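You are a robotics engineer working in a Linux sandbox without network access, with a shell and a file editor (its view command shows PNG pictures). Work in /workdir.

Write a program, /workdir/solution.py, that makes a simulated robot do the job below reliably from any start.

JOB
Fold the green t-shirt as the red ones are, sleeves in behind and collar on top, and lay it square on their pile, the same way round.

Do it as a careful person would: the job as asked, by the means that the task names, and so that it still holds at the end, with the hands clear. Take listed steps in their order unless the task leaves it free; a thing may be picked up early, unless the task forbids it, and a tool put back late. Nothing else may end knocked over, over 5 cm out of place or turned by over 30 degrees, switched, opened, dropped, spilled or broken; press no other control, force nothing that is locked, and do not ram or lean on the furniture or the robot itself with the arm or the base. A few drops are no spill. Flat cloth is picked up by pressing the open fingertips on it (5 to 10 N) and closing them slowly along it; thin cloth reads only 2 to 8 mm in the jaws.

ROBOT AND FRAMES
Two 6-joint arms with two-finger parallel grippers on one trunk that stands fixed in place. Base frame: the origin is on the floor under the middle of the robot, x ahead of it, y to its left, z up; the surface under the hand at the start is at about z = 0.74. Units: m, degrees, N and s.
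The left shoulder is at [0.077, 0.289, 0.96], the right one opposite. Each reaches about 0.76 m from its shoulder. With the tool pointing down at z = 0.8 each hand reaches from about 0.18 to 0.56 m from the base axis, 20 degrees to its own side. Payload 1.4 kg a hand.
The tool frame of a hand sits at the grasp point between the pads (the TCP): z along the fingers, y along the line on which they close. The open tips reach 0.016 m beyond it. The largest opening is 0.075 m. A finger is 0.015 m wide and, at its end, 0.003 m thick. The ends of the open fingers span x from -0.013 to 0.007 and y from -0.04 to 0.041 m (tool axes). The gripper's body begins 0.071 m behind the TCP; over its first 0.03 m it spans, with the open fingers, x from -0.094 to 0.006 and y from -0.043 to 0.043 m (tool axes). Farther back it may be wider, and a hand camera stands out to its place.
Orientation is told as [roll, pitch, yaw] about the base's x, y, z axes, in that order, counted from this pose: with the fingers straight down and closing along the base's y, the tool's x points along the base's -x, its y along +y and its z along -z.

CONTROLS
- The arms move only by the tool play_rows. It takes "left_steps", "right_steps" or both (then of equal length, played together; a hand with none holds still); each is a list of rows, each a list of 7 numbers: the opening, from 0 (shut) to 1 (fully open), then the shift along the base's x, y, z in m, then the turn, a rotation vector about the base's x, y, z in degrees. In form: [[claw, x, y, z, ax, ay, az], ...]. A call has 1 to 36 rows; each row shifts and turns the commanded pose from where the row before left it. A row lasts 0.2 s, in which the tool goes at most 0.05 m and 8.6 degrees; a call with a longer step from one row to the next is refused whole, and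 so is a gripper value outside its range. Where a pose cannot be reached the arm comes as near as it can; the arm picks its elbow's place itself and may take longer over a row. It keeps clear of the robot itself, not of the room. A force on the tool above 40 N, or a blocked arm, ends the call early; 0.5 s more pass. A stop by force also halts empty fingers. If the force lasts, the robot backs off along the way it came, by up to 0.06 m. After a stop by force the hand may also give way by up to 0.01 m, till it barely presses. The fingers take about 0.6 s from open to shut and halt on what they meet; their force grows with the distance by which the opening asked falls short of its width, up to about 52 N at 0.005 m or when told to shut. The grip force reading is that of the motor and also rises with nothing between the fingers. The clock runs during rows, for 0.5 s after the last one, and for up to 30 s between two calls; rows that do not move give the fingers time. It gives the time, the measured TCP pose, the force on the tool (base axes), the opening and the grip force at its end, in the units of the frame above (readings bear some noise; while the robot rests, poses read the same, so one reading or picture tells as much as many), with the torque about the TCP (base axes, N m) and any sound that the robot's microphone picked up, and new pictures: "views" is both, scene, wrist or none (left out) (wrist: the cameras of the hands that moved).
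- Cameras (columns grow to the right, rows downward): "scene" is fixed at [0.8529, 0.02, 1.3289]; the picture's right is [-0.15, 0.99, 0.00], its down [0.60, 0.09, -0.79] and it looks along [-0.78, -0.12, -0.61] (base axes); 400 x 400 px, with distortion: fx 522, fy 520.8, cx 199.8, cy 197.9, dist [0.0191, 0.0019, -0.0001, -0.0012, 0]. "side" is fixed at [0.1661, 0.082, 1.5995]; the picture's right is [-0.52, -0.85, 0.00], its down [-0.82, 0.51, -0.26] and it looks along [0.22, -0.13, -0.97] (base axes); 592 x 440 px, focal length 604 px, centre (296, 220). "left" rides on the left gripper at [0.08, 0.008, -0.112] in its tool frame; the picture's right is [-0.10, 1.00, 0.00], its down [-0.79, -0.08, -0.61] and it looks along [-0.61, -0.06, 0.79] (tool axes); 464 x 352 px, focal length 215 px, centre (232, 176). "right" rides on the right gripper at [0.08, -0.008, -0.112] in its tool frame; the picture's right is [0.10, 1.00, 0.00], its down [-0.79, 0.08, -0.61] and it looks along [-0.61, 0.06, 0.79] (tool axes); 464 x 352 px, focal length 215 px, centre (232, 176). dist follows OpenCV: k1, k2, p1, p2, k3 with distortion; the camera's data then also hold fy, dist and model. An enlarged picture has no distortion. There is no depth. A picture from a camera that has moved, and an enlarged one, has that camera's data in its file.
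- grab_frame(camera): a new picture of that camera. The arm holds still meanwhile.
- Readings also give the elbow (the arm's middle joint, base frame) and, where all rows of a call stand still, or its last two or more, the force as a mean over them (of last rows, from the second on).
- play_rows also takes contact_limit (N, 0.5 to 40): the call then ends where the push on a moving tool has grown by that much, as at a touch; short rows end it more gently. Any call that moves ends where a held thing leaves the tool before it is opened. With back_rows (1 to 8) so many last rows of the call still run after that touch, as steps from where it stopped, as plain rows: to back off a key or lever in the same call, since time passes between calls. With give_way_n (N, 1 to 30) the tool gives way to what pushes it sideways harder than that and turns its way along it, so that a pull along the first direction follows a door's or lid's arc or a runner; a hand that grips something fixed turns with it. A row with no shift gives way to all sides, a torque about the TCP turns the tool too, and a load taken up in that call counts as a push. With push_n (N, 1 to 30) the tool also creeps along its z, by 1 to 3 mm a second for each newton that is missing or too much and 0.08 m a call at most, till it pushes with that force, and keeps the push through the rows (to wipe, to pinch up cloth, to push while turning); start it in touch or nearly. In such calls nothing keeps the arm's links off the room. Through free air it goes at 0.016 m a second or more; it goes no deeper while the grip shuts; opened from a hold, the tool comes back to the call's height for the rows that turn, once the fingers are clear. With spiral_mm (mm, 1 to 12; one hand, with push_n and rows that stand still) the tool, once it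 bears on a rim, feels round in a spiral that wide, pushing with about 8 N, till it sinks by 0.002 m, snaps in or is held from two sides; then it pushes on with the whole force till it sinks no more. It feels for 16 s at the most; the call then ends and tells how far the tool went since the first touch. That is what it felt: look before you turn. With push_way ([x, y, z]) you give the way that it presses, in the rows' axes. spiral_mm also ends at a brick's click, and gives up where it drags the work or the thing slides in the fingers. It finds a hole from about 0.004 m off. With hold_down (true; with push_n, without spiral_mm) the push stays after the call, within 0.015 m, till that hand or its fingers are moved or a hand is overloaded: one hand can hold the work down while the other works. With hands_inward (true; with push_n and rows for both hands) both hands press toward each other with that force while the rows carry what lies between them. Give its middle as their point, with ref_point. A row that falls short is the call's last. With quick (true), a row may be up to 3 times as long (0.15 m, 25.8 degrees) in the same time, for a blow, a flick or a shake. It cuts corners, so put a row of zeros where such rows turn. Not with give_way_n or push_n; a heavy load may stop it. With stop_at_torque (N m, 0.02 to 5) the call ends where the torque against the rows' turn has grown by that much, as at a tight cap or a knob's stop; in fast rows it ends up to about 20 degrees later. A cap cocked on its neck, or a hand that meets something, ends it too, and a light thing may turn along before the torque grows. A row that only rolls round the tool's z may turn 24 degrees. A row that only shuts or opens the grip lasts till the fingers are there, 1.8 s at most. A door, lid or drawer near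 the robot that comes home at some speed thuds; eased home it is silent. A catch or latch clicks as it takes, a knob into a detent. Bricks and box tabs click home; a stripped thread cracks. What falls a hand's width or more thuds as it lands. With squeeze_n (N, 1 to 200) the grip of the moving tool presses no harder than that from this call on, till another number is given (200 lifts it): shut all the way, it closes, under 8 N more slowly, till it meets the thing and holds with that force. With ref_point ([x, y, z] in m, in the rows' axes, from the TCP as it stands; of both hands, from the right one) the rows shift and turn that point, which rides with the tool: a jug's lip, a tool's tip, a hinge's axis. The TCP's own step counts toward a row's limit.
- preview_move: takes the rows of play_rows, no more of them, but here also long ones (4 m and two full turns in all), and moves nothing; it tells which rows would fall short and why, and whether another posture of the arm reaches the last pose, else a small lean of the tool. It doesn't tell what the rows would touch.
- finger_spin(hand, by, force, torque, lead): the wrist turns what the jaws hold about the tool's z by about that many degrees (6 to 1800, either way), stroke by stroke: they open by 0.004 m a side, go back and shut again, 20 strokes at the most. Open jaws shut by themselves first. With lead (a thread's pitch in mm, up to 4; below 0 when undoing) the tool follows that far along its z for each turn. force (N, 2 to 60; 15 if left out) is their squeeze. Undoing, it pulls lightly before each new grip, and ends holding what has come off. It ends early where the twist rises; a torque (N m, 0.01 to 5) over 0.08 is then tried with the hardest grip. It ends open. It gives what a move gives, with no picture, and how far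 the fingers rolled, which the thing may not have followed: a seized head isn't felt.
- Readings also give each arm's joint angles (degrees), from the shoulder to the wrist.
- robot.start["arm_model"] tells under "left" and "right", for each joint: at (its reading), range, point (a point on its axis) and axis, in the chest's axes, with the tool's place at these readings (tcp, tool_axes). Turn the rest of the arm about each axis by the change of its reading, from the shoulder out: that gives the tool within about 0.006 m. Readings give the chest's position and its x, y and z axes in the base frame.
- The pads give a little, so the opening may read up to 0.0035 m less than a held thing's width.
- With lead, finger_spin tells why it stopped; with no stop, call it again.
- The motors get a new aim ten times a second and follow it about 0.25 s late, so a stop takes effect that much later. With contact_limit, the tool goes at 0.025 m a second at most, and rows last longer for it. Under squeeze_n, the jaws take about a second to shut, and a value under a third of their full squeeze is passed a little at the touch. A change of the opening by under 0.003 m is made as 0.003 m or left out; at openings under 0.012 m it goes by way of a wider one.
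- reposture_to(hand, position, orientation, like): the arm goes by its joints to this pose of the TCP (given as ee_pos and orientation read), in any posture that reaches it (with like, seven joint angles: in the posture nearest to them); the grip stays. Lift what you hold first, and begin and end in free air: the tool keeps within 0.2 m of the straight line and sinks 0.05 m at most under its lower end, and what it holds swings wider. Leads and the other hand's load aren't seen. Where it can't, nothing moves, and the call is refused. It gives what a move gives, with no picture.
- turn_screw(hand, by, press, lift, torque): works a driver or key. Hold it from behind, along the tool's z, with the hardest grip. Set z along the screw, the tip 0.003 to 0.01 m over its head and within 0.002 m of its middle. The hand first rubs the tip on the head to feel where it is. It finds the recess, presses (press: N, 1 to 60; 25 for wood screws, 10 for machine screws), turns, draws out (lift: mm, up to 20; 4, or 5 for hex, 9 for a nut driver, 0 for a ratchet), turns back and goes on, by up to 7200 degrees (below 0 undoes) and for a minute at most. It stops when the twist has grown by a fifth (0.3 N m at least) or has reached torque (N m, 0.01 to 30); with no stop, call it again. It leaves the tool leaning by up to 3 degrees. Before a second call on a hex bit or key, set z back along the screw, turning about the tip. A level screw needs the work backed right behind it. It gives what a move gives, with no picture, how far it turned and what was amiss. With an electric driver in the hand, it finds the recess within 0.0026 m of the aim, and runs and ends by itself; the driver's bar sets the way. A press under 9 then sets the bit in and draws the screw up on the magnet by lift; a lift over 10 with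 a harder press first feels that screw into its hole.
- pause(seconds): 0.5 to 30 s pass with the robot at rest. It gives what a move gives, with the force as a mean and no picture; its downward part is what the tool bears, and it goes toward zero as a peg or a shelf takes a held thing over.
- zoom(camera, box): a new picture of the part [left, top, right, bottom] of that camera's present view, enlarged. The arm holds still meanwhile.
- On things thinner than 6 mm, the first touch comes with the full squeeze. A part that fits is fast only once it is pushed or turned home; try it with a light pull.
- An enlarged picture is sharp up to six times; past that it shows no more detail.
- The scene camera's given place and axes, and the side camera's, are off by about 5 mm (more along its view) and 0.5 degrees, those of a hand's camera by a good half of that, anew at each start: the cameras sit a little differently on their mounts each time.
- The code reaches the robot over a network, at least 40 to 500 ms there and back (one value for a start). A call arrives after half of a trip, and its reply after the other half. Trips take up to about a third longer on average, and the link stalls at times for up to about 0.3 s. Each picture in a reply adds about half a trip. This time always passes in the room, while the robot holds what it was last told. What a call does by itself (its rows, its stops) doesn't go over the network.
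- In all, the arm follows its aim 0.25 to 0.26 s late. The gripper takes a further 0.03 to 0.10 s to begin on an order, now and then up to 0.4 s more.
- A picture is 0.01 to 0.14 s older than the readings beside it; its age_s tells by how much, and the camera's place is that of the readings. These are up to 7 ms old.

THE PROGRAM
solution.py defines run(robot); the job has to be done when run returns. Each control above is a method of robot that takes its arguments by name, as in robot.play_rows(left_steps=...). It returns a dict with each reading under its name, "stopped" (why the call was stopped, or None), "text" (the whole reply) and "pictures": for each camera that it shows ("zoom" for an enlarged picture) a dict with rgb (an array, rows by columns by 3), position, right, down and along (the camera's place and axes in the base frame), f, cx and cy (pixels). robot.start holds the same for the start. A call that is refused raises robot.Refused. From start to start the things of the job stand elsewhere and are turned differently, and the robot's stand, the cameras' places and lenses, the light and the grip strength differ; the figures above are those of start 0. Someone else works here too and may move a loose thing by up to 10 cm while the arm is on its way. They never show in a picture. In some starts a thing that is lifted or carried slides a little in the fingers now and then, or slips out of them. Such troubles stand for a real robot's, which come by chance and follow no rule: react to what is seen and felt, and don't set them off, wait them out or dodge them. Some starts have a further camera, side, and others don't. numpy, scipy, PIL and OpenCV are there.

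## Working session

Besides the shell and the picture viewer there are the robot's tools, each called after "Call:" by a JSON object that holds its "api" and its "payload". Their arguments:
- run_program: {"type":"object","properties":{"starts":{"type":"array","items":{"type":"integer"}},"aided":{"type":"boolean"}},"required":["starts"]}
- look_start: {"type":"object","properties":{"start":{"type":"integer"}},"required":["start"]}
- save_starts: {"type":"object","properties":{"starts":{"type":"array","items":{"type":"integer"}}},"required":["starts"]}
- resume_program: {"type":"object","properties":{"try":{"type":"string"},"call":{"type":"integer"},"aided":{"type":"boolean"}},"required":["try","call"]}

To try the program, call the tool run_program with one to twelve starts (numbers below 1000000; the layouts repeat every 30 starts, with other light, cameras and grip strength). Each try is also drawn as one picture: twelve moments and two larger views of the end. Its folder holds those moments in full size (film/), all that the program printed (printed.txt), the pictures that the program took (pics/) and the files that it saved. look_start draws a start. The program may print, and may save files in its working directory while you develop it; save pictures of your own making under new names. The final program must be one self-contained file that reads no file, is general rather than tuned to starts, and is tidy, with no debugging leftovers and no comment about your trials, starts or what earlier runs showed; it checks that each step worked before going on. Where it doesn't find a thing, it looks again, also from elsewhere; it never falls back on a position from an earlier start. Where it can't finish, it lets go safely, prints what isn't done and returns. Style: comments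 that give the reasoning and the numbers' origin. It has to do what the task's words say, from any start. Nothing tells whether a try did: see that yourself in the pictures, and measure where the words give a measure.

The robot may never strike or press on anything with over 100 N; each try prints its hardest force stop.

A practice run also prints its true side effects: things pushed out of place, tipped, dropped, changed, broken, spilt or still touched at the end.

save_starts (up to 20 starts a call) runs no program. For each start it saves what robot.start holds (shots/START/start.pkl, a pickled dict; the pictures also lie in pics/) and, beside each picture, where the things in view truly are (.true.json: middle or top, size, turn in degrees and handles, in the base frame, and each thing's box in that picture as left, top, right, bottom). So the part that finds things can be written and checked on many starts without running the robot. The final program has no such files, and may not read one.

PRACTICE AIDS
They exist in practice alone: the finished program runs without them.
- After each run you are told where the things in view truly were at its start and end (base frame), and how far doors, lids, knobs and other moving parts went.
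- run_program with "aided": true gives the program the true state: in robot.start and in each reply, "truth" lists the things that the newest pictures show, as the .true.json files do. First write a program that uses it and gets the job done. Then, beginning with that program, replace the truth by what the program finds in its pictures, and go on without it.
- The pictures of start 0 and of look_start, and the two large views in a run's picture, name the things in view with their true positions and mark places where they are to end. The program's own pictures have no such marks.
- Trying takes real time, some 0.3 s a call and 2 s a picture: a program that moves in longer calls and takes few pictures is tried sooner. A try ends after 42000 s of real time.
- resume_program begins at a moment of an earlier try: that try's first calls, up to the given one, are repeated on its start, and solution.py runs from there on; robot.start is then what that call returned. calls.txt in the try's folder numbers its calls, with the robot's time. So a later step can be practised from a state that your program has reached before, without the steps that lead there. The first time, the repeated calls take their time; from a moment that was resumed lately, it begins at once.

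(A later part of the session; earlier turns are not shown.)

```bash
cd /workdir; cat src/c_rig.py src/a_arm.py
```

```text
# ---------------------------------------------------------------- moving

# The platform that bears the arms: its front, top and half width, and how far each ball
# of `body` must keep from it. These are the bounds at which preview_move objects.
PLATFORM = np.array([0.175, 0.93, 0.45])
PLATFORM_MARGINS = np.array([0.025, 0, 0, 0.072, 0, 0, 0, 0, 0.016, 0.072, 0.05, 0.05, 0.05, 0])
WRIST_TURN = 105    # the last joint's range, less what its offset may take
CLEAR = 0.02        # the gap between the arms below which the robot may refuse to go on
PARKED = np.array([-5, -5, 95, 80, 90, 0], float)      # high, drawn in, before its own shoulder


def stance(yaw, lean):
    """Tool axes for fingers closing across `yaw`, their tips swung toward `lean` by its length in degrees."""
    return Rotation.from_rotvec([lean[1], -lean[0], 0], degrees=True).as_matrix() @ rz(yaw) @ DOWN


class Rig:
    """The robot with its calibration. Postures (q) are joint readings;
    poses are the true place of the fingertips and the tool's true axes."""

    def __init__(self, robot):
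        self.robot, self.reply = robot, robot.start
        self.calibration = Calibration()
        self.shift = {hand: np.zeros(3) for hand in HANDS}
        self.aim = {hand: self.posture(hand) for hand in HANDS}     # what the motors were last told
        self.doubt = 0                                              # how far off that may be
        self.grip = {hand: float(self.width(hand) > 0.02) for hand in HANDS}
        self.mounts = {hand: self.mount(hand, robot.start["pictures"][hand]) for hand in HANDS}
        self.walls = []     # pairs of a point on the wall and its normal into the room
        self.block = None   # the pile's Box and the height of its top

    def posture(self, hand):
        return np.delete(self.reply[hand + "_joint angles"], 2)

    def width(self, hand):
        return self.reply[hand + "_gripper_width"]

    def holds(self, hand):
        """Shut fingers read 0 with nothing between them, and 1 mm or more with a single hem."""
        return self.grip[hand] == 0 and self.width(hand) > 0.0006

    def pose(self, hand, q=None):
        q = self.posture(hand) if q is None else q
        p, R = forward(hand, q + self.calibration.offset(hand, q))
        return p + R @ TIP + self.shift[hand], R

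    def tip(self, hand, q=None):
        return self.pose(hand, q)[0]

    def allowed(self, hand, q):
        """Inside the joints' ranges, short of the straight elbow (where small steps
        swing the joints), off the robot's own platform, the table and the pile, and 3 cm off the walls."""
        if (q < LOW + 2.5).any() or (q > HIGH - 2.5).any() or q[2] < 33:
            return False
        centres, radii = body(hand, q)
        beyond = (np.c_[centres[:, 0], centres[:, 2], np.abs(centres[:, 1])] - PLATFORM)[:len(PLATFORM_MARGINS)]
        beyond[8, 1] += 0.06    # the camera is let closer to the platform's top
        if (norm(beyond.clip(0)) + beyond.max(1).clip(None, 0) < PLATFORM_MARGINS).any():
            return False
        if (centres[3:, 2] - radii[3:]).min() < min(TABLE, centres[0, 2]):
            return False
        if self.block and ((self.block[0].depth(centres) > -radii) & (centres[:, 2] - radii < self.block[1]))[3:].any():
            return False
        return self.off_walls(centres, radii) > 0.03

    def off_walls(self, centres, radii):
        return min((((centres[:, :2] - point) @ normal - radii).min() for point, normal in self.walls), default=1)

    def solve(self, hand, p, R, bend=0):
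        """The posture for a true pose, with the elbow at `bend` or more; or None."""
        q = inverse(hand, p - R @ TIP - self.shift[hand], R)
        if q is None:
            return None
        q = q - self.calibration.offset(hand, q)
        return q if q[2] >= bend and self.allowed(hand, q) else None

    def least_tilt(self, hand, p, axes, least, most, bend=0):
        """The least tilt for which `axes(tilt)` can be had at p, with its posture."""
        step = 8
        for tilt in np.r_[np.arange(least, most, step), most]:
            q = self.solve(hand, p, axes(tilt), bend)
            if q is not None:
                while tilt > least and step > 1:
                    step /= 2
                    less = self.solve(hand, p, axes(tilt - step), bend)
                    tilt, q = (tilt, q) if less is None else (tilt - step, less)
                return tilt, q
        return None, None

    def reach(self, hand, p, yaw, lean=(0, 0)):
        """A posture for carrying, or None. `yaw` and `lean` are kept as far as the arm allows:
        far off the tips have to swing outward, and close to the robot inward. High up, where the
        hands move fast, the elbow stays bent if it can: a straight one makes friction read as force."""
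        bends = (46, 0) if p[2] > TABLE + 0.2 else (0,)
        q = self.solve(hand, p, stance(yaw, lean), bends[0])
        if q is not None:
            return q
        out = heading(p - SHOULDER[hand])
        twist = np.clip(yaw - out, -WRIST_TURN, WRIST_TURN)
        for less, share, bend, most in itertools.product((0, 25), (1, 0.6, 0) if any(lean) else (0,), bends, (110, -30)):
            yaw, swing = out + twist - less * np.sign(twist), way(out) * np.sign(most)
            q = self.least_tilt(hand, p, lambda tilt: stance(yaw, np.multiply(lean, share) + tilt * swing), 0, abs(most), bend)[1]
            if q is not None:
                return q
        return None

    def calibrate(self, views):
        count = self.calibration.fit(views)
        self.shift = {hand: self.calibration.shift(hand) for hand in HANDS}
        return count

    def mount(self, hand, picture):
        """Where a picture puts the camera, in the axes of the hand as it was last read."""
        p, R = forward(hand, self.posture(hand))
        return R.T @ (picture["position"] - p)

    def view(self, camera):
        """A picture is older than the place given with it, so it only counts once the hand has come to rest."""
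        for _ in range(4):
            picture = self.robot.grab_frame(camera=camera)["pictures"][camera]
            if camera not in HANDS or norm(self.mount(camera, picture) - self.mounts[camera]) < 0.003:
                break
            trace("moving", camera, self.mount(camera, picture) - self.mounts[camera])
            self.reply = self.robot.pause(seconds=0.5)
        view = self.calibration.place(View(camera, picture, self.posture(camera) if camera in HANDS else None))
        for hand in set(HANDS) - {camera}:
            view.hide(*body(hand, self.posture(hand)))
        return view

    def rows(self, hand, postures, grips):
        poses = [forward(hand, q) for q in (self.aim[hand], *postures)]
        return [[float(grip), *(p1 - p0).tolist(), *Rotation.from_matrix(R1 @ R0.T).as_rotvec(degrees=True).tolist()]
                for (p0, R0), (p1, R1), grip in zip(poses, poses[1:], grips)]

    def play(self, postures, grips=None):
        """Plays one row for each posture (hand -> list). Rows are steps, so one that falls short
        leaves the aim that much in doubt; past 12 mm in all, going on could end in a blow.
        A hand that has lost its cloth goes on; one that has met something does not."""
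        count, first = len(next(iter(postures.values()))), 0
        grips = {hand: np.broadcast_to((grips or {}).get(hand, self.grip[hand]), count) for hand in postures}
        while first < count:
            last = min(first + 36, count)
            steps = {hand + "_steps": self.rows(hand, postures[hand][first:last], grips[hand][first:last]) for hand in postures}
            rows = np.vstack(list(steps.values()))
            length = max(norm(rows[:, 1:4]).max() / 0.0495, norm(rows[:, 4:]).max() / 8.5)
            if length > 3:
                raise Trouble("a step is too long")
            self.reply = self.robot.play_rows(quick=bool(length > 1), **steps)
            text, stopped = self.reply["text"], self.reply["stopped"]
            cut = re.search(r"(?:out of reach|stopped).*?row (\d+)", text)
            first = first + max(1, int(cut[1])) if cut else last
            self.doubt += sum(float(short) + 0.002 for short in re.findall(r"short by ([\d.]+) m", text))
            for hand in postures:
                self.aim[hand] = self.posture(hand) if stopped else postures[hand][first - 1]
                self.grip[hand] = float(grips[hand][first - 1])
            if re.search("force|blocked", str(stopped)) or self.doubt > 0.012:
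                raise Trouble("an arm was held up on its way")

    def reset(self, postures):
        """Sends the arms to postures outright and not in steps, so that their aim is known again."""
        for hand, q in postures.items():
            p, R = forward(hand, q)
            self.reply = self.robot.reposture_to(hand=hand, position=p.tolist(), like=np.insert(q, 2, 0).tolist(),
                                                 orientation=Rotation.from_matrix(R @ DOWN).as_euler("xyz", degrees=True).tolist())
            self.aim[hand] = self.posture(hand) if self.reply["stopped"] else q
            trace("reset", hand, self.posture(hand) - q)
        self.doubt = 0

    def shove(self, rises, grip=None):
        """Moves hands (hand -> m) straight up or down, from wherever they are."""
        count = max(3, math.ceil(max(map(abs, rises.values())) / 0.02))
        self.grip.update({} if grip is None else dict.fromkeys(rises, grip))
        self.reply = self.robot.play_rows(**{hand + "_steps": [[self.grip[hand], 0, 0, float(rise) / count, 0, 0, 0]] * count
                                             for hand, rise in rises.items()})

    def lag(self, hand):
        """How far the fingertips are from where they were told to be."""
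        return self.tip(hand, self.aim[hand]) - self.tip(hand)

    def spaced(self, routes, speed):
        """Routes (hand -> equally many postures) cut into rows at about `speed` m/s.
        The joints go straight from posture to posture, so they stay in their ranges."""
        if any(q is None for route in routes.values() for q in route):
            raise Trouble("a place on the way is out of reach")
        routes = {hand: np.array([self.aim[hand], *route]) for hand, route in routes.items()}
        knots = np.arange(len(next(iter(routes.values()))))
        fine = np.linspace(0, knots[-1], 4 * knots[-1] + 1)
        rows = np.full(len(fine) - 1, 1e-4)
        for hand, route in routes.items():
            poses = [forward(hand, q) for q in np.array([np.interp(fine, knots, joint) for joint in route.T]).T]
            tips = np.array([p + R @ TIP for p, R in poses]) + self.shift[hand]
            shift, sinks = norm(np.diff(tips, axis=0)), -np.diff(tips[:, 2])
            # The last centimetres above the table go slowly, since a touch at over 3 cm/s is a knock.
            rows = np.maximum(rows, sinks / (0.2 * (0.03 + 3 * (tips[1:, 2] - TABLE - 0.005).clip(0))))
            turns = Rotation.from_matrix([R for _, R in poses])
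            turn = np.degrees((turns[1:] * turns[:-1].inv()).magnitude())
            rows = np.maximum(rows, np.maximum(shift / (0.2 * speed), turn / min(20, max(8, 45 * speed))))
        clock = np.r_[0, np.cumsum(rows)]
        stops = np.interp(np.linspace(0, clock[-1], math.ceil(clock[-1]) + 1)[1:], clock, fine)
        return {hand: list(np.array([np.interp(stops, knots, joint) for joint in route.T]).T)
                for hand, route in routes.items()}

    def move(self, routes, speed=0.24, grips=None, rest=0):
        self.play({hand: path + path[-1:] * rest for hand, path in self.spaced(routes, speed).items()}, grips)

    def keep_clear(self, routes, start=None):
        """Whether the arms keep clear of each other and of the walls along the routes."""
        def room(both):
            return min(gap(dict(zip(HANDS, both))), *(self.off_walls(*body(*arm)) for arm in zip(HANDS, both)))
        count = len(next(iter(routes.values())))
        start = dict(self.aim, **(start or {}))
        knots = np.stack([[start[hand], *routes.get(hand, [start[hand]] * count)] for hand in HANDS], 1)
        least = min(CLEAR, room(knots[0]) - 1e-6)
        return all(room(both) >= least for a, b in zip(knots, knots[1:])
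                   for both in np.linspace(a, b, math.ceil(np.abs(b - a).max() / 12) + 1)[1:])

    def travel(self, goals, grips=None, rest=0):
        """Takes empty hands to postures: straight, one after the other, or by way of parking."""
        if self.doubt and not any(self.holds(hand) for hand in HANDS):
            self.reset(dict(self.aim))
        goals = dict(self.aim, **goals)
        ways = {}
        for hand, goal in goals.items():
            here, halfway = self.aim[hand], [(self.aim[hand] + goal) / 2]
            ways[hand] = [halfway + [goal], [goal, goal], [here, goal]] + [[PARKED, goal]] * (not self.holds(hand))
        for picks in sorted(itertools.product(*(range(len(ways[hand])) for hand in HANDS)), key=sum):
            routes = {hand: ways[hand][pick] for hand, pick in zip(HANDS, picks)}
            routes = {hand: route for hand, route in routes.items() if np.abs(np.array(route) - self.aim[hand]).max() > 0}
            if not routes:
                return
            if self.keep_clear(routes):
                return self.move(routes, 0.45, grips, rest)
        raise Trouble("the arms are in each other's way")
import itertools
import math
import re

import cv2
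import numpy as np
from scipy.ndimage import gaussian_filter1d
from scipy.spatial.transform import Rotation

TABLE = 0.74        # height of the table top, as the task gives it
HANDS = ("left", "right")
SIDE = {"left": 1, "right": -1}
OTHER = {"left": "right", "right": "left"}


class Trouble(Exception):
    """A step did not work; the text says which."""


class Miss(Trouble):
    """The cloth was not taken up. It lies as it did, and the hands are above it."""


# ---------------------------------------------------------------- geometry

def rx(deg):
    c, s = math.cos(math.radians(deg)), math.sin(math.radians(deg))
    return np.array([[1, 0, 0], [0, c, -s], [0, s, c]])


def ry(deg):
    c, s = math.cos(math.radians(deg)), math.sin(math.radians(deg))
    return np.array([[c, 0, s], [0, 1, 0], [-s, 0, c]])


def rz(deg):
    c, s = math.cos(math.radians(deg)), math.sin(math.radians(deg))
    return np.array([[c, -s, 0], [s, c, 0], [0, 0, 1]])


def turned(points, deg):
    """Points in the plane, turned about the origin."""
    return np.asarray(points, float) @ rz(deg)[:2, :2].T


def heading(v):
    return math.degrees(math.atan2(v[1], v[0]))


def way(deg):
    return turned([1, 0], deg)


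def wrap(deg, period=360):
    return (deg + period / 2) % period - period / 2


def norm(v):
    return np.linalg.norm(v, axis=-1)


def unit(v):
    return v / (norm(v)[..., None] + 1e-12)


def at(xy, z):
    return np.array([xy[0], xy[1], z])


# ---------------------------------------------------------------- the arms
# Link sizes and joint ranges are those of robot.start["arm_model"], with its
# empty third joint left out. Both arms are alike but for the joints' signs.

LOW = np.array([-148, -88, 2, -88, 2, -118])
HIGH = np.array([173, 118, 175, 88, 178, 118])
UPPER_ARM = 0.264
FOREARM = np.array([0.245, 0, 0.06])
WRIST = 0.074
TOOL = np.array([0.044, 0, 0.1663])     # from the wrist's centre to the TCP
FLANGE = np.array([[0, 0, 1], [0, 1, 0], [-1, 0, 0]])
TIP = np.array([-0.003, 0, 0.016])      # from the TCP to the middle of the fingertips
CAMERA = np.array([0.08, 0, -0.112])    # from the TCP to the hand's camera
DOWN = np.diag([-1, 1, -1])             # tool axes with the fingers straight down
SHOULDER = {hand: np.array([0.06, 0.3 * SIDE[hand], 0.96]) for hand in HANDS}


def chain(hand, q):
    """Shoulder, elbow, both wrist joints and TCP, and the tool's axes."""
    R = rz(-SIDE[hand] * q[0])
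    shoulder = SHOULDER[hand] + 0.02 * R[:, 0]
    R = R @ ry(q[1])
    elbow = shoulder + UPPER_ARM * R[:, 2]
    R = R @ ry(q[2] - 90)
    wrist = elbow + R @ FOREARM
    R = R @ ry(q[3])
    centre = wrist + WRIST * R[:, 0]
    R = R @ rz(SIDE[hand] * (q[4] - 90)) @ rx(-SIDE[hand] * q[5]) @ FLANGE
    return np.array([shoulder, elbow, wrist, centre, centre + R @ TOOL]), R


def forward(hand, q):
    joints, R = chain(hand, q)
    return joints[-1], R


def inverse(hand, p, R):
    """Joint angles (elbow up) for a tool pose; None where the arm is too short."""
    w = p - R @ TOOL - SHOULDER[hand]
    azimuth = heading(w)
    M = rz(-azimuth) @ R @ FLANGE.T
    pitch = (math.atan2(-M[2, 0], M[0, 0]) + math.pi / 2) % math.tau - math.pi / 2
    out = math.hypot(w[0], w[1]) - 0.02 - WRIST * math.cos(pitch)
    up = w[2] + WRIST * math.sin(pitch)
    d, fore = math.hypot(out, up), math.hypot(*FOREARM)
    if not 0.03 < d < UPPER_ARM + fore:
        return None
    lift = math.atan2(out, up) - math.acos((UPPER_ARM**2 + d * d - fore**2) / (2 * UPPER_ARM * d))
    bend = math.acos((d * d - UPPER_ARM**2 - fore**2) / (2 * UPPER_ARM * fore))
    bend += math.atan2(FOREARM[2], FOREARM[0])
    s = SIDE[hand]
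    return np.degrees([-s * math.radians(azimuth), lift, bend, pitch - lift - bend + math.pi / 2,
                       math.pi / 2 + s * math.asin(max(-1, min(1, M[1, 0]))),
                       -s * math.atan2(-M[1, 2], M[1, 1])])


def lever(hand, q):
    """How hard the arm's own weight turns each joint, about 1 at full stretch."""
    (shoulder, elbow, wrist, _, tcp), R = chain(hand, q)
    out = rz(-SIDE[hand] * q[0])[:, 0]
    mass = tcp - R @ [0.044, 0, 0.09]
    return np.array([0, (mass + 0.5 * elbow - 1.5 * shoulder) @ out / 0.5, (mass - elbow) @ out / 0.3,
                     (mass - wrist) @ out / 0.15, math.cos(math.radians(q[4])), 0])


# Balls (tool axes, radius) round the fingers, the housing and the camera.
GRIPPER_BALLS = np.array([
    [0, 0, 0.01, 0.02], [0, 0.035, -0.045, 0.018], [0, -0.035, -0.045, 0.018], [-0.044, 0, -0.11, 0.054],
    [-0.005, 0.045, -0.09, 0.02], [-0.005, -0.045, -0.09, 0.02], [-0.085, 0.045, -0.095, 0.011],
    [-0.085, -0.045, -0.095, 0.011], [0.085, 0, -0.12, 0.025]])


def body(hand, q):
    """Balls (centres, radii) that cover the gripper, the wrist, the arm back to
    the shoulder and, last, the motor that stands out from the wrist."""
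    (shoulder, elbow, wrist, centre, tcp), R = chain(hand, q)
    motor = centre + 0.065 * rz(-SIDE[hand] * q[0]) @ ry(q[1] + q[2] + q[3] - 90)[:, 2]
    arm = [centre, *np.linspace(wrist, elbow, 5), *np.linspace(elbow, shoulder, 5)[1:], motor]
    return np.vstack([tcp + GRIPPER_BALLS[:, :3] @ R.T, arm]), np.r_[GRIPPER_BALLS[:, 3], [0.06] * 10, 0.028]


def gap(postures):
    """The least distance between the two arms."""
    (a, a_radii), (b, b_radii) = (body(hand, postures[hand]) for hand in HANDS)
    return (norm(a[:, None] - b) - a_radii[:, None] - b_radii).min()


def strain(hand, q, force):
    """How far beyond q the motors must aim for the fingertips to push with `force`.
    The joints are springs: 80 N m a radian in the arm, 10 in the wrist."""
    def tip(q):
        p, R = forward(hand, q)
        return p + R @ TIP
    travel = np.array([tip(q + step) - tip(q) for step in np.eye(6) * 0.01]) / math.radians(0.01)
    return np.degrees(travel @ force / [80, 80, 80, 10, 10, 10])
```

```bash
cd /workdir; cat src/d_see.py src/d_shirt.py
```

```text
# ---------------------------------------------------------------- seeing

def disc(radius):
    return cv2.getStructuringElement(cv2.MORPH_ELLIPSE, (2 * round(radius) + 1,) * 2)


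def colours(view):
    """Green cloth, red cloth, wood and white print. The bounds lie midway between the
    log green/red of red cloth (-0.9), of wood (-0.25) and of green cloth (0.4)."""
    green_red, green_blue, light = chroma(view.rgb)
    green = (green_red > 0.05) & (green_blue > 0.16)
    red = (green_red < -0.58) & (green_blue < 0.25)
    wood = (green_red > -0.55) & (green_red <= 0.05) & (green_blue > 0.24) & (light > 3.6)
    white = (green_red > -0.3) & (green_blue < 0.16) & (light > 4.6)
    return np.dstack([green, red, wood, white]).astype(np.float32)


def patch(mask, grid, gap):
    """The largest piece of a mask, with gaps and holes (the print) closed."""
    mask = cv2.morphologyEx(mask.astype(np.uint8), cv2.MORPH_OPEN, disc(1))
    mask = cv2.morphologyEx(mask, cv2.MORPH_CLOSE, disc(gap / 2 / grid.step))
    contours, _ = cv2.findContours(mask, cv2.RETR_EXTERNAL, cv2.CHAIN_APPROX_NONE)
    if not contours:
        return mask > 0, np.zeros((0, 2))
    contour = max(contours, key=cv2.contourArea)
    return cv2.fillPoly(np.zeros_like(mask), [contour], 1) > 0, grid.to_xy(contour[:, 0])


def even_outline(outline, step=0.005):
    """An outline smoothed and in even steps, with its outward normals."""
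    closed = np.vstack([outline, outline[:1]])
    along = np.r_[0, np.cumsum(norm(np.diff(closed, axis=0)))]
    stops = np.arange(0, along[-1], step)
    points = gaussian_filter1d(np.c_[[np.interp(stops, along, x) for x in closed.T]].T, 0.8, axis=0, mode="wrap")
    normals = turned(unit(np.roll(points, -2, 0) - np.roll(points, 2, 0)), 90)
    return points, normals * np.sign(((points - points.mean(0)) * normals).sum())


class TopView:
    """Several pictures laid onto one level plane. Steep and near ones count most, as they
    misplace raised cloth least. Colours that are none of the known ones don't count."""

    def __init__(self, views, grid, z=TABLE + 0.003, slant=1.7):
        self.views, self.grid, self.z = views, grid, z
        votes, total = np.zeros(grid.shape + (4,), np.float32), np.zeros(grid.shape, np.float32)
        for view in views:
            weight = view.sees(grid, slant, z) / ((0.2 + view.slant(grid)**2) * (view.C[2] - z))**2
            votes += view.warp(colours(view), grid, z) * weight[..., None]
            total += weight
        known = votes[..., :3].sum(2)
        self.seen = total > 0
        self.green, self.red, self.wood = np.moveaxis(votes[..., :3] > 0.5 * known[..., None] + 1e-6, -1, 0)
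        self.white = votes[..., 3] > 0.5 * total + 1e-6
        amid = cv2.morphologyEx(self.green.astype(np.uint8), cv2.MORPH_CLOSE, disc(0.03 / grid.step)) > 0
        # Round the thick edge of the folded shirt the print runs out of sight, and leaves wide gaps.
        self.shirt, self.outline = patch(self.green | self.white & amid, grid, 0.045 if z > TABLE + 0.01 else 0.008)
        self.area = self.shirt.sum() * grid.step**2
        self.printed = (cv2.erode(self.shirt.astype(np.uint8), disc(0.012 / grid.step)) > 0) & (self.white | self.wood)
        self.rim, self.normals = even_outline(self.outline) if self.area > 0.001 else np.zeros((2, 0, 2))

    def unseen(self):
        """Points just outside the shirt's outline that no picture shows."""
        beyond = self.rim + 0.012 * self.normals
        return beyond[~self.grid.look_up(self.seen, beyond)]

    def inward(self, tip):
        """The direction from a point of the outline into the cloth, and how much of the
        ground round that point is cloth: a half at an edge, a quarter at a corner."""
        cloth = self.grid.xy[self.shirt]
        near = cloth[norm(cloth - tip) < 0.045]
        return unit(near.mean(0) - tip), len(near) * self.grid.step**2 / (math.pi * 0.045**2)

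    def creases(self):
        """The area of sharp dark lines inside the outline, where one layer ends on another."""
        grid = Grid((self.rim.min(0) + self.rim.max(0)) / 2, np.ptp(self.rim, axis=0).max() / 2, 0.001)
        view = max(self.views, key=lambda v: (v.sees(grid, 1.7, self.z) / ((0.2 + v.slant(grid)**2) * (v.C[2] - self.z))**2).mean())
        green = (view.warp(colours(view)[..., 0], grid, self.z) > 0.9) & view.sees(grid, 3, self.z)
        light = view.warp(chroma(view.rgb)[2], grid, self.z)
        dark = cv2.morphologyEx(np.where(green, light, np.median(light[green])), cv2.MORPH_BLACKHAT, disc(10)) > 0.3
        plain = cv2.erode(grid.fill(self.outline), disc(10), borderValue=0) & cv2.erode(green.astype(np.uint8), disc(3))
        return (dark * plain).sum() * grid.step**2

    def drift(self, view, xy):
        """How far from here a close view shows the cloth round xy, and what share
        of that neighbourhood still differs once this shift is allowed for."""
        near, wide = Grid(xy, 0.07, 0.002), Grid(xy, 0.11, 0.002)
        green, red, wood, _ = np.moveaxis(view.warp(colours(view), near, self.z), -1, 0)
        heed = view.sees(near, 2, self.z) * np.exp(-(norm(near.xy - xy) / 0.045)**2)
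        heed = heed / (heed.sum() + 1)
        expected = cv2.GaussianBlur(self.grid.look_up(self.shirt, wide.xy).astype(np.float32), (0, 0), 1)
        differs = (heed * green).sum() + cv2.matchTemplate(expected, np.float32(heed * (red + wood - green)), cv2.TM_CCORR)
        shifts = Grid((0, 0), 0.04, 0.002).to_xy(np.dstack(np.meshgrid(np.arange(41), np.arange(41)))) * -1
        best = np.unravel_index((differs + 0.8 * norm(shifts)).argmin(), differs.shape)
        return shifts[best], differs[best]


class Box:
    """A rectangle on the table; `size` is along `yaw` and across it."""

    def __init__(self, centre, yaw, size):
        self.centre, self.yaw, self.size = np.asarray(centre, float), yaw, np.asarray(size, float)

    def local(self, xy):
        return turned(np.asarray(xy)[..., :2] - self.centre, -self.yaw)

    def world(self, uv):
        return turned(uv, self.yaw) + self.centre

    def depth(self, xy):
        """How far inside the points lie; below 0 outside."""
        return (self.size / 2 - np.abs(self.local(xy))).min(-1)

    def corners(self):
        return self.world(np.array([[1, 1], [1, -1], [-1, -1], [-1, 1]]) * self.size / 2)


def area(box, step=0.06):
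    """Points all over a Box."""
    u, v = (np.linspace(-side / 2, side / 2, int(side / step) + 2) for side in box.size)
    return box.world(np.dstack(np.meshgrid(u, v)).reshape(-1, 2))


def best_run(values):
    """First and last-plus-one index of the stretch with the greatest sum, and that sum."""
    total = np.r_[0, np.cumsum(values)]
    gain = total - np.minimum.accumulate(total)
    end = int(gain.argmax())
    return int(total[:end + 1].argmin()), end, gain[end]


def find_table(views):
    """The rectangle on which nearly all views agree to see wood or cloth. The floor has
    a like colour, but lies lower, so that the views disagree about it."""
    grid = Grid((0.5, 0), 1.1, 0.008)
    votes, total = np.zeros(grid.shape, np.float32), np.zeros(grid.shape, np.float32)
    for view in views:
        seen = view.sees(grid, 3)
        votes += view.warp(colours(view)[..., :3].sum(2), grid) * seen
        total += seen
    score = cv2.morphologyEx(votes / (total + 0.01), cv2.MORPH_CLOSE, disc(3)) - 0.85
    middle, found = (np.array(grid.shape) - 1) / 2, []
    for yaw in range(-45, 45):
        upright = cv2.warpAffine(score, cv2.getRotationMatrix2D(middle, -yaw, 1), grid.shape, borderValue=-1)
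        left, right, _ = best_run(np.maximum(upright, -0.03).sum(0))
        for _ in range(2):
            top, bottom, _ = best_run(upright[:, left:right].sum(1))
            left, right, gain = best_run(upright[top:bottom].sum(0))
        centre = (middle - np.array([top + bottom - 1, left + right - 1]) / 2) * grid.step
        found.append((gain, yaw, centre, np.array([bottom - top, right - left]) * grid.step))
    _, yaw, centre, size = max(found, key=lambda fit: fit[0])
    return Box(grid.to_xy(middle) + turned(centre, yaw), yaw, size)


def find_pile(views, grid, z):
    """The red pile as a Box whose yaw points to the collars, or None."""
    top = TopView(views, grid, z, 2.5)
    mask, outline = patch(top.red, grid, 0.03)
    if mask.sum() * grid.step**2 < 0.02:
        return None
    _, size, angle = cv2.minAreaRect(outline.astype(np.float32))
    pile = Box(outline.mean(0), angle + 90 * (size[1] > size[0]), (0, 0))
    # The outermost hundredth on each side is left out, as rounded corners and fringes lie there.
    low, high = np.percentile(pile.local(grid.xy[mask]), [1, 99], axis=0)
    pile = Box(pile.world((low + high) / 2), pile.yaw, (high - low) / 0.98)
    # The print is on the chest, below the collar, and runs on round the fold.
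    printed = pile.local(grid.xy[(pile.depth(grid.xy) > 0.012) & mask & ~top.red])
    if len(printed) and printed[:, 0].mean() > 0:
        pile.yaw += 180
    pile.yaw = wrap(pile.yaw)
    return pile


# ---------------------------------------------------------------- the shirt's shape
# The flat shirt, as measured in top views: u runs from the hem to the collar, v to the side.

HEM_CORNER = np.array([0, 0.152])
ARMPIT = np.array([0.252, 0.155])
CUFF = np.array([0.25, 0.198])
SLEEVE_TIP = np.array([0.335, 0.236])
SHOULDER_SEAM = np.array([0.392, 0.13])
COLLAR_TIP = np.array([0.428, 0.048])
NECK = np.array([0.412, 0])
PRINT = np.array([0.25, 0])
HALF_OUTLINE = [("hem", np.zeros(2)), ("side", HEM_CORNER), ("sleeve", ARMPIT), ("sleeve", CUFF), ("sleeve", SLEEVE_TIP),
                ("shoulder", SHOULDER_SEAM), ("neck", COLLAR_TIP), (None, NECK)]
FLAT = np.array([p for _, p in HALF_OUTLINE] + [p * [1, -1] for _, p in HALF_OUTLINE[-2:0:-1]])


def flat_rim():
    """Points 1 cm apart round the flat shirt, their outward normals and what they belong to."""
    points, normals, parts = [], [], []
    for side in (1, -1):
        for (part, a), (_, b) in zip(HALF_OUTLINE, HALF_OUTLINE[1:]):
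            count = round(norm(b - a) / 0.01)
            points += [(a + (b - a) * (k + 0.5) / count) * [1, side] for k in range(count)]
            normals += [turned(unit(b - a), 90) * [1, side]] * count
            parts += [part + "+-"[side < 0]] * count
    return np.array(points), np.array(normals), np.array(parts)


RIM, RIM_NORMALS, RIM_PARTS = flat_rim()


class Lie(Box):
    """A way in which the flat shirt may lie, fitted to as much of an outline as it explains.
    With `about`, a place on the shirt, only the rim near that place counts."""

    def __init__(self, centre, yaw, top, about=None):
        super().__init__(centre, yaw, (0, 0))
        self.top = top
        heed = np.ones(len(RIM)) if about is None else np.exp(-(norm(RIM - about) / 0.13)**2)
        for slack in (0.028, 0.021, 0.017, 0.014, 0.014, 0.014):
            rim, out = self.world(RIM), turned(RIM_NORMALS, self.yaw)
            apart = norm(rim[:, None] - top.rim) + 0.04 * (1 - out @ top.normals.T)
            self.fits = np.exp(-(apart.min(1) / slack)**2)
            pivot = heed @ rim / heed.sum()
            slopes = np.c_[out, (turned(rim - pivot, 90) * out).sum(1)]
            misses = ((top.rim[apart.argmin(1)] - rim) * out).sum(1)
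            step = np.linalg.solve(slopes.T @ (slopes * (heed * self.fits)[:, None]) + np.diag([0.3, 0.3, 0.01]),
                                   slopes.T @ (misses * heed * self.fits))
            self.centre = pivot + step[:2] + turned(self.centre - pivot, math.degrees(step[2]))
            self.yaw = wrap(self.yaw + math.degrees(step[2]))
        self.share = heed @ self.fits / heed.sum()
        # The length of rim that is found, less a charge for cloth outside the shirt's shape.
        beyond = (top.shirt & (top.grid.fill(self.world(FLAT)) == 0)).sum() * top.grid.step**2
        self.merit = 0.01 * self.fits.sum() - 12 * beyond

    def near(self, place):
        """The fit round one place. A pleat across the chest brings the two ends up to 9 cm closer."""
        slides = np.array([0, 0.03, 0.06, 0.09]) * np.sign(PRINT[0] - place[0])
        return max((Lie(self.world([slide, 0]), self.yaw, self.top, place) for slide in slides), key=lambda fit: fit.share)

    def shows(self, *parts):
        """How much of these parts' rim is found in the outline, from 0 to 1."""
        return self.fits[np.isin(RIM_PARTS, parts)].mean()

    def corner(self, place, outward, within):
        """The outline's outermost point near a corner of the shirt, or None."""
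        rim = self.local(self.top.rim)
        near = np.flatnonzero(norm(rim - place) < within)
        return self.top.rim[near[(rim[near] @ outward).argmax()]] if len(near) else None

    def hem_corner(self, side):
        return self.corner(HEM_CORNER * [1, side], [-1, 0.6 * side], 0.09)

    def sleeve_tip(self, side):
        return self.corner(SLEEVE_TIP * [1, side], [0.5, side], 0.1)

    def print_shows(self):
        """The area of print on the chest."""
        return (np.abs(self.local(self.top.grid.xy[self.top.printed]) - PRINT) < 0.11).all(1).sum() * self.top.grid.step**2


def find_lies(top):
    """The likely ways in which the shirt lies, best first. Each pair of a rim point and an
    outline point that face the same way votes for a place; the best are then refined."""
    points, normals = top.rim, top.normals
    corner, found = points.mean(0) - 0.6, []
    for yaw in range(0, 360, 6):
        i, j = np.nonzero(turned(RIM_NORMALS, yaw) @ normals.T > 0.94)
        cells = ((points[j] - turned(RIM[i], yaw) - corner) / 0.008).astype(int).clip(0, 149)
        votes = np.bincount(cells[:, 0] * 150 + cells[:, 1], minlength=150**2).reshape(150, 150)
        votes = cv2.GaussianBlur(votes.astype(np.float32), (0, 0), 1)
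        found.append((votes.max(), corner + 0.008 * (np.array(divmod(votes.argmax(), 150)) + 0.5), yaw))
    peaks = [fit for k, fit in enumerate(found) if fit[0] >= max(found[k - 1][0], found[(k + 1) % 60][0])]
    lies = [Lie(centre, yaw, top) for _, centre, yaw in sorted(peaks, key=lambda fit: -fit[0])[:10]]
    return sorted(lies, key=lambda lie: -lie.merit)
```

```bash
cd /workdir; cat tools/first.py; cat tools/last.py; cat tools/dev.py; ls runs/020_start49 | head -80; cat runs/020_start49/printed.txt | tail -30
```

```text
# usage: first.py RUN width tags(comma; tag or tag:index) start... : one column per start
exec(open('/workdir/tools/tops.py').read().split("if __name__")[0])
ims=[];names=[];starts=sys.argv[4:]
for tag in sys.argv[3].split(','):
    tag,_,k=tag.partition(':');k=int(k or 0)
    for s in starts:
        fs=sorted(glob.glob(f'/workdir/runs/{sys.argv[1]}_start{s}/tr_*_after_{tag}.pkl'))
        half={'half':(0.15,0.15),'pile':(0.16,0.15),'nudge':(0.16,0.15),'strip':(0.13,0.24)}.get(tag,(0.25,0.27))
        if -len(fs)<=k<len(fs): im=draw(fs[k],None,half,0.0012);names.append(fs[k].split('start')[1].replace('tr_','').replace('after_','')[:-4])
        else: im=np.zeros((int(half[0]*2/0.0012),int(half[1]*2/0.0012),3),np.uint8);names.append('')
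        w=int(sys.argv[2]);im=cv2.resize(im,(w,int(w*half[0]/half[1])),interpolation=cv2.INTER_AREA)
        cv2.putText(im,names[-1],(2,12),0,0.42,(0,0,0),3);cv2.putText(im,names[-1],(2,12),0,0.42,(255,255,255),1);ims.append(im)
n=len(starts)
cv2.imwrite('/workdir/v/a.png',np.vstack([np.hstack(ims[k:k+n]) for k in range(0,len(ims),n)]))
# usage: last.py RUN width tags(comma) start... : for each start the last trace of each tag, one column per start
exec(open('/workdir/tools/tops.py').read().split("if __name__")[0])
ims=[];names=[];starts=sys.argv[4:]
for tag in sys.argv[3].split(','):
    for s in starts:
        fs=sorted(glob.glob(f'/workdir/runs/{sys.argv[1]}_start{s}/tr_*_{tag}.pkl'))
        half={'end':(0.17,0.17),'after_half':(0.17,0.17),'after_pile':(0.17,0.17),'after_strip':(0.14,0.25)}.get(tag,(0.25,0.27))
        if fs: im=draw(fs[-1],None,half,0.0012);names.append(fs[-1].split('start')[1].replace('tr_','').replace('after_','')[:-4])
        else: im=np.zeros((int(half[0]*2/0.0012),int(half[1]*2/0.0012),3),np.uint8);names.append('')
        w=int(sys.argv[2]);im=cv2.resize(im,(w,int(w*half[0]/half[1])),interpolation=cv2.INTER_AREA)
        cv2.putText(im,names[-1],(2,12),0,0.42,(0,0,0),3);cv2.putText(im,names[-1],(2,12),0,0.42,(255,255,255),1);ims.append(im)
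n=len(starts)
cv2.imwrite('/workdir/v/a.png',np.vstack([np.hstack(ims[k:k+n]) for k in range(0,len(ims),n)]))


# ======================= development harness (not part of the final program)
import time, pickle, os, traceback
cv2.setNumThreads(1)
np.set_printoptions(precision=3, suppress=True, linewidth=200)
_T0 = time.time()
_N = [0]
def log(*a):
    with open('log.txt', 'a') as f: print(*a, file=f)
def _plain(v):
    if isinstance(v, dict): return {k: _plain(x) for k, x in v.items()}
    if isinstance(v, (list, tuple)): return [_plain(x) for x in v]
    if type(v).__module__ in ('numpy', 'builtins') : return v
    return {'__cls__': type(v).__name__, **{k: _plain(x) for k, x in vars(v).items() if k not in ('robot', 'xy', 'reply')}}
def trace(tag, *a, **data):
    log('   #', tag, *a)
    if data:
        with open(f'tr_{_N[0]:03d}_{tag}.pkl', 'wb') as f: pickle.dump(_plain(dict(data, truth=_TR[0], call=_N[0])), f)
_TR = [None]
class Recorder:
    def __init__(s, robot): s._r = robot; s.start = robot.start; s.Refused = robot.Refused; s._truth(robot.start)
    def _truth(s, r):
        for t in r.get('truth') or []:
            if 'green' in t['name'] and t != _TR[0]:
                _TR[0] = t; log('   T', {k: t.get(k) for k in ('own_corners', 'neck', 'lies_open', 'top_z')})
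    def __getattr__(s, name):
        def call(**kw):
            r = getattr(s._r, name)(**kw); _N[0] += 1
            o = f"{_N[0]} [{r.get('time', 0):.1f}|{time.time()-_T0:.0f}] {name}"
            if name == 'play_rows':
                for h in HANDS:
                    if h + '_steps' in kw: o += f" {h[0]}{len(kw[h+'_steps'])}:{np.array(r[h+'_ee_pos'])} F{r[h+'_ft_force']} w{r[h+'_gripper_width']}"
            for k, v in r.items():
                if k not in ('stopped', 'text', 'time', 'pictures', 'truth', 'chest position', 'chest axes', 'arm_model', 'stops so far', 'taken') and not k.startswith(('left_', 'right_')) and 'joints allow' not in k: o += f' |!! {k}: {v}'
            if r.get('stopped'): o += ' STOPPED'
            log(o); s._truth(r)
            return r
        return call

def snap(rig,tag,cams=('scene','side')):
    for c in cams:
        if c in rig.robot.start['pictures']:
            cv2.imwrite(f's_{_N[0]:03d}_{tag}_{c}.jpg',rig.robot.grab_frame(camera=c)['pictures'][c]['rgb'][...,::-1])
def variant(robot):
    p=robot.start['left_ee_pos']
    m=re.search(r'start(\d+)',os.getcwd())
    return int(m.group(1)) if m else int(round(abs(p[0])*1e4+abs(p[1])*1e4))
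def guarded(f):
    def run(robot):
        try: f(Recorder(robot))
        except Exception as e:
            log(traceback.format_exc());print('EXC',repr(e)[:80])
    return run
calls.txt
film
film.png
log.txt
pics
printed.txt
s_123_fold_scene.jpg
s_124_fold_side.jpg
s_125_fold_left.jpg
s_126_fold_right.jpg
s_136_fold_scene.jpg
s_137_fold_side.jpg
s_138_fold_left.jpg
s_139_fold_right.jpg
s_151_tow_side.jpg
s_152_tow_right.jpg
s_222_fold_scene.jpg
s_223_fold_side.jpg
s_224_fold_left.jpg
s_225_fold_right.jpg
s_235_fold_scene.jpg
s_236_fold_side.jpg
s_237_fold_left.jpg
s_238_fold_right.jpg
s_250_tow_side.jpg
s_251_tow_right.jpg
s_281_end_side.jpg
s_282_end_right.jpg
solution.py
tr_049_room.pkl
tr_056_after_start.pkl
tr_058_hover.pkl
tr_065_trail.pkl
tr_067_hover.pkl
tr_080_after_spread.pkl
tr_083_hover.pkl
tr_095_after_hem.pkl
tr_098_hover.pkl
tr_106_after_side.pkl
tr_109_hover.pkl
tr_118_after_over.pkl
tr_121_hover.pkl
tr_131_after_strip.pkl
tr_134_hover.pkl
tr_144_after_half.pkl
tr_146_pile.pkl
tr_148_hover.pkl
tr_156_after_pile.pkl
tr_156_pile.pkl
tr_158_hover.pkl
tr_165_after_nudge.pkl
tr_165_pile.pkl
tr_167_hover.pkl
tr_171_after_nudge.pkl
tr_171_pile.pkl
tr_173_hover.pkl
tr_180_trail.pkl
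tr_182_hover.pkl
tr_191_after_spread.pkl
tr_194_hover.pkl
tr_206_after_side.pkl
tr_209_hover.pkl
tr_217_after_over.pkl
tr_220_hover.pkl
tr_230_after_strip.pkl
tr_233_hover.pkl
tr_243_after_half.pkl
tr_245_pile.pkl
tr_247_hover.pkl
tr_257_after_pile.pkl
tr_257_pile.pkl
tr_259_hover.pkl
tr_266_after_nudge.pkl
tr_266_pile.pkl
tr_268_hover.pkl
tr_273_after_nudge.pkl
tr_273_pile.pkl
tr_275_hover.pkl
tr_280_after_nudge.pkl
tr_280_pile.pkl
```

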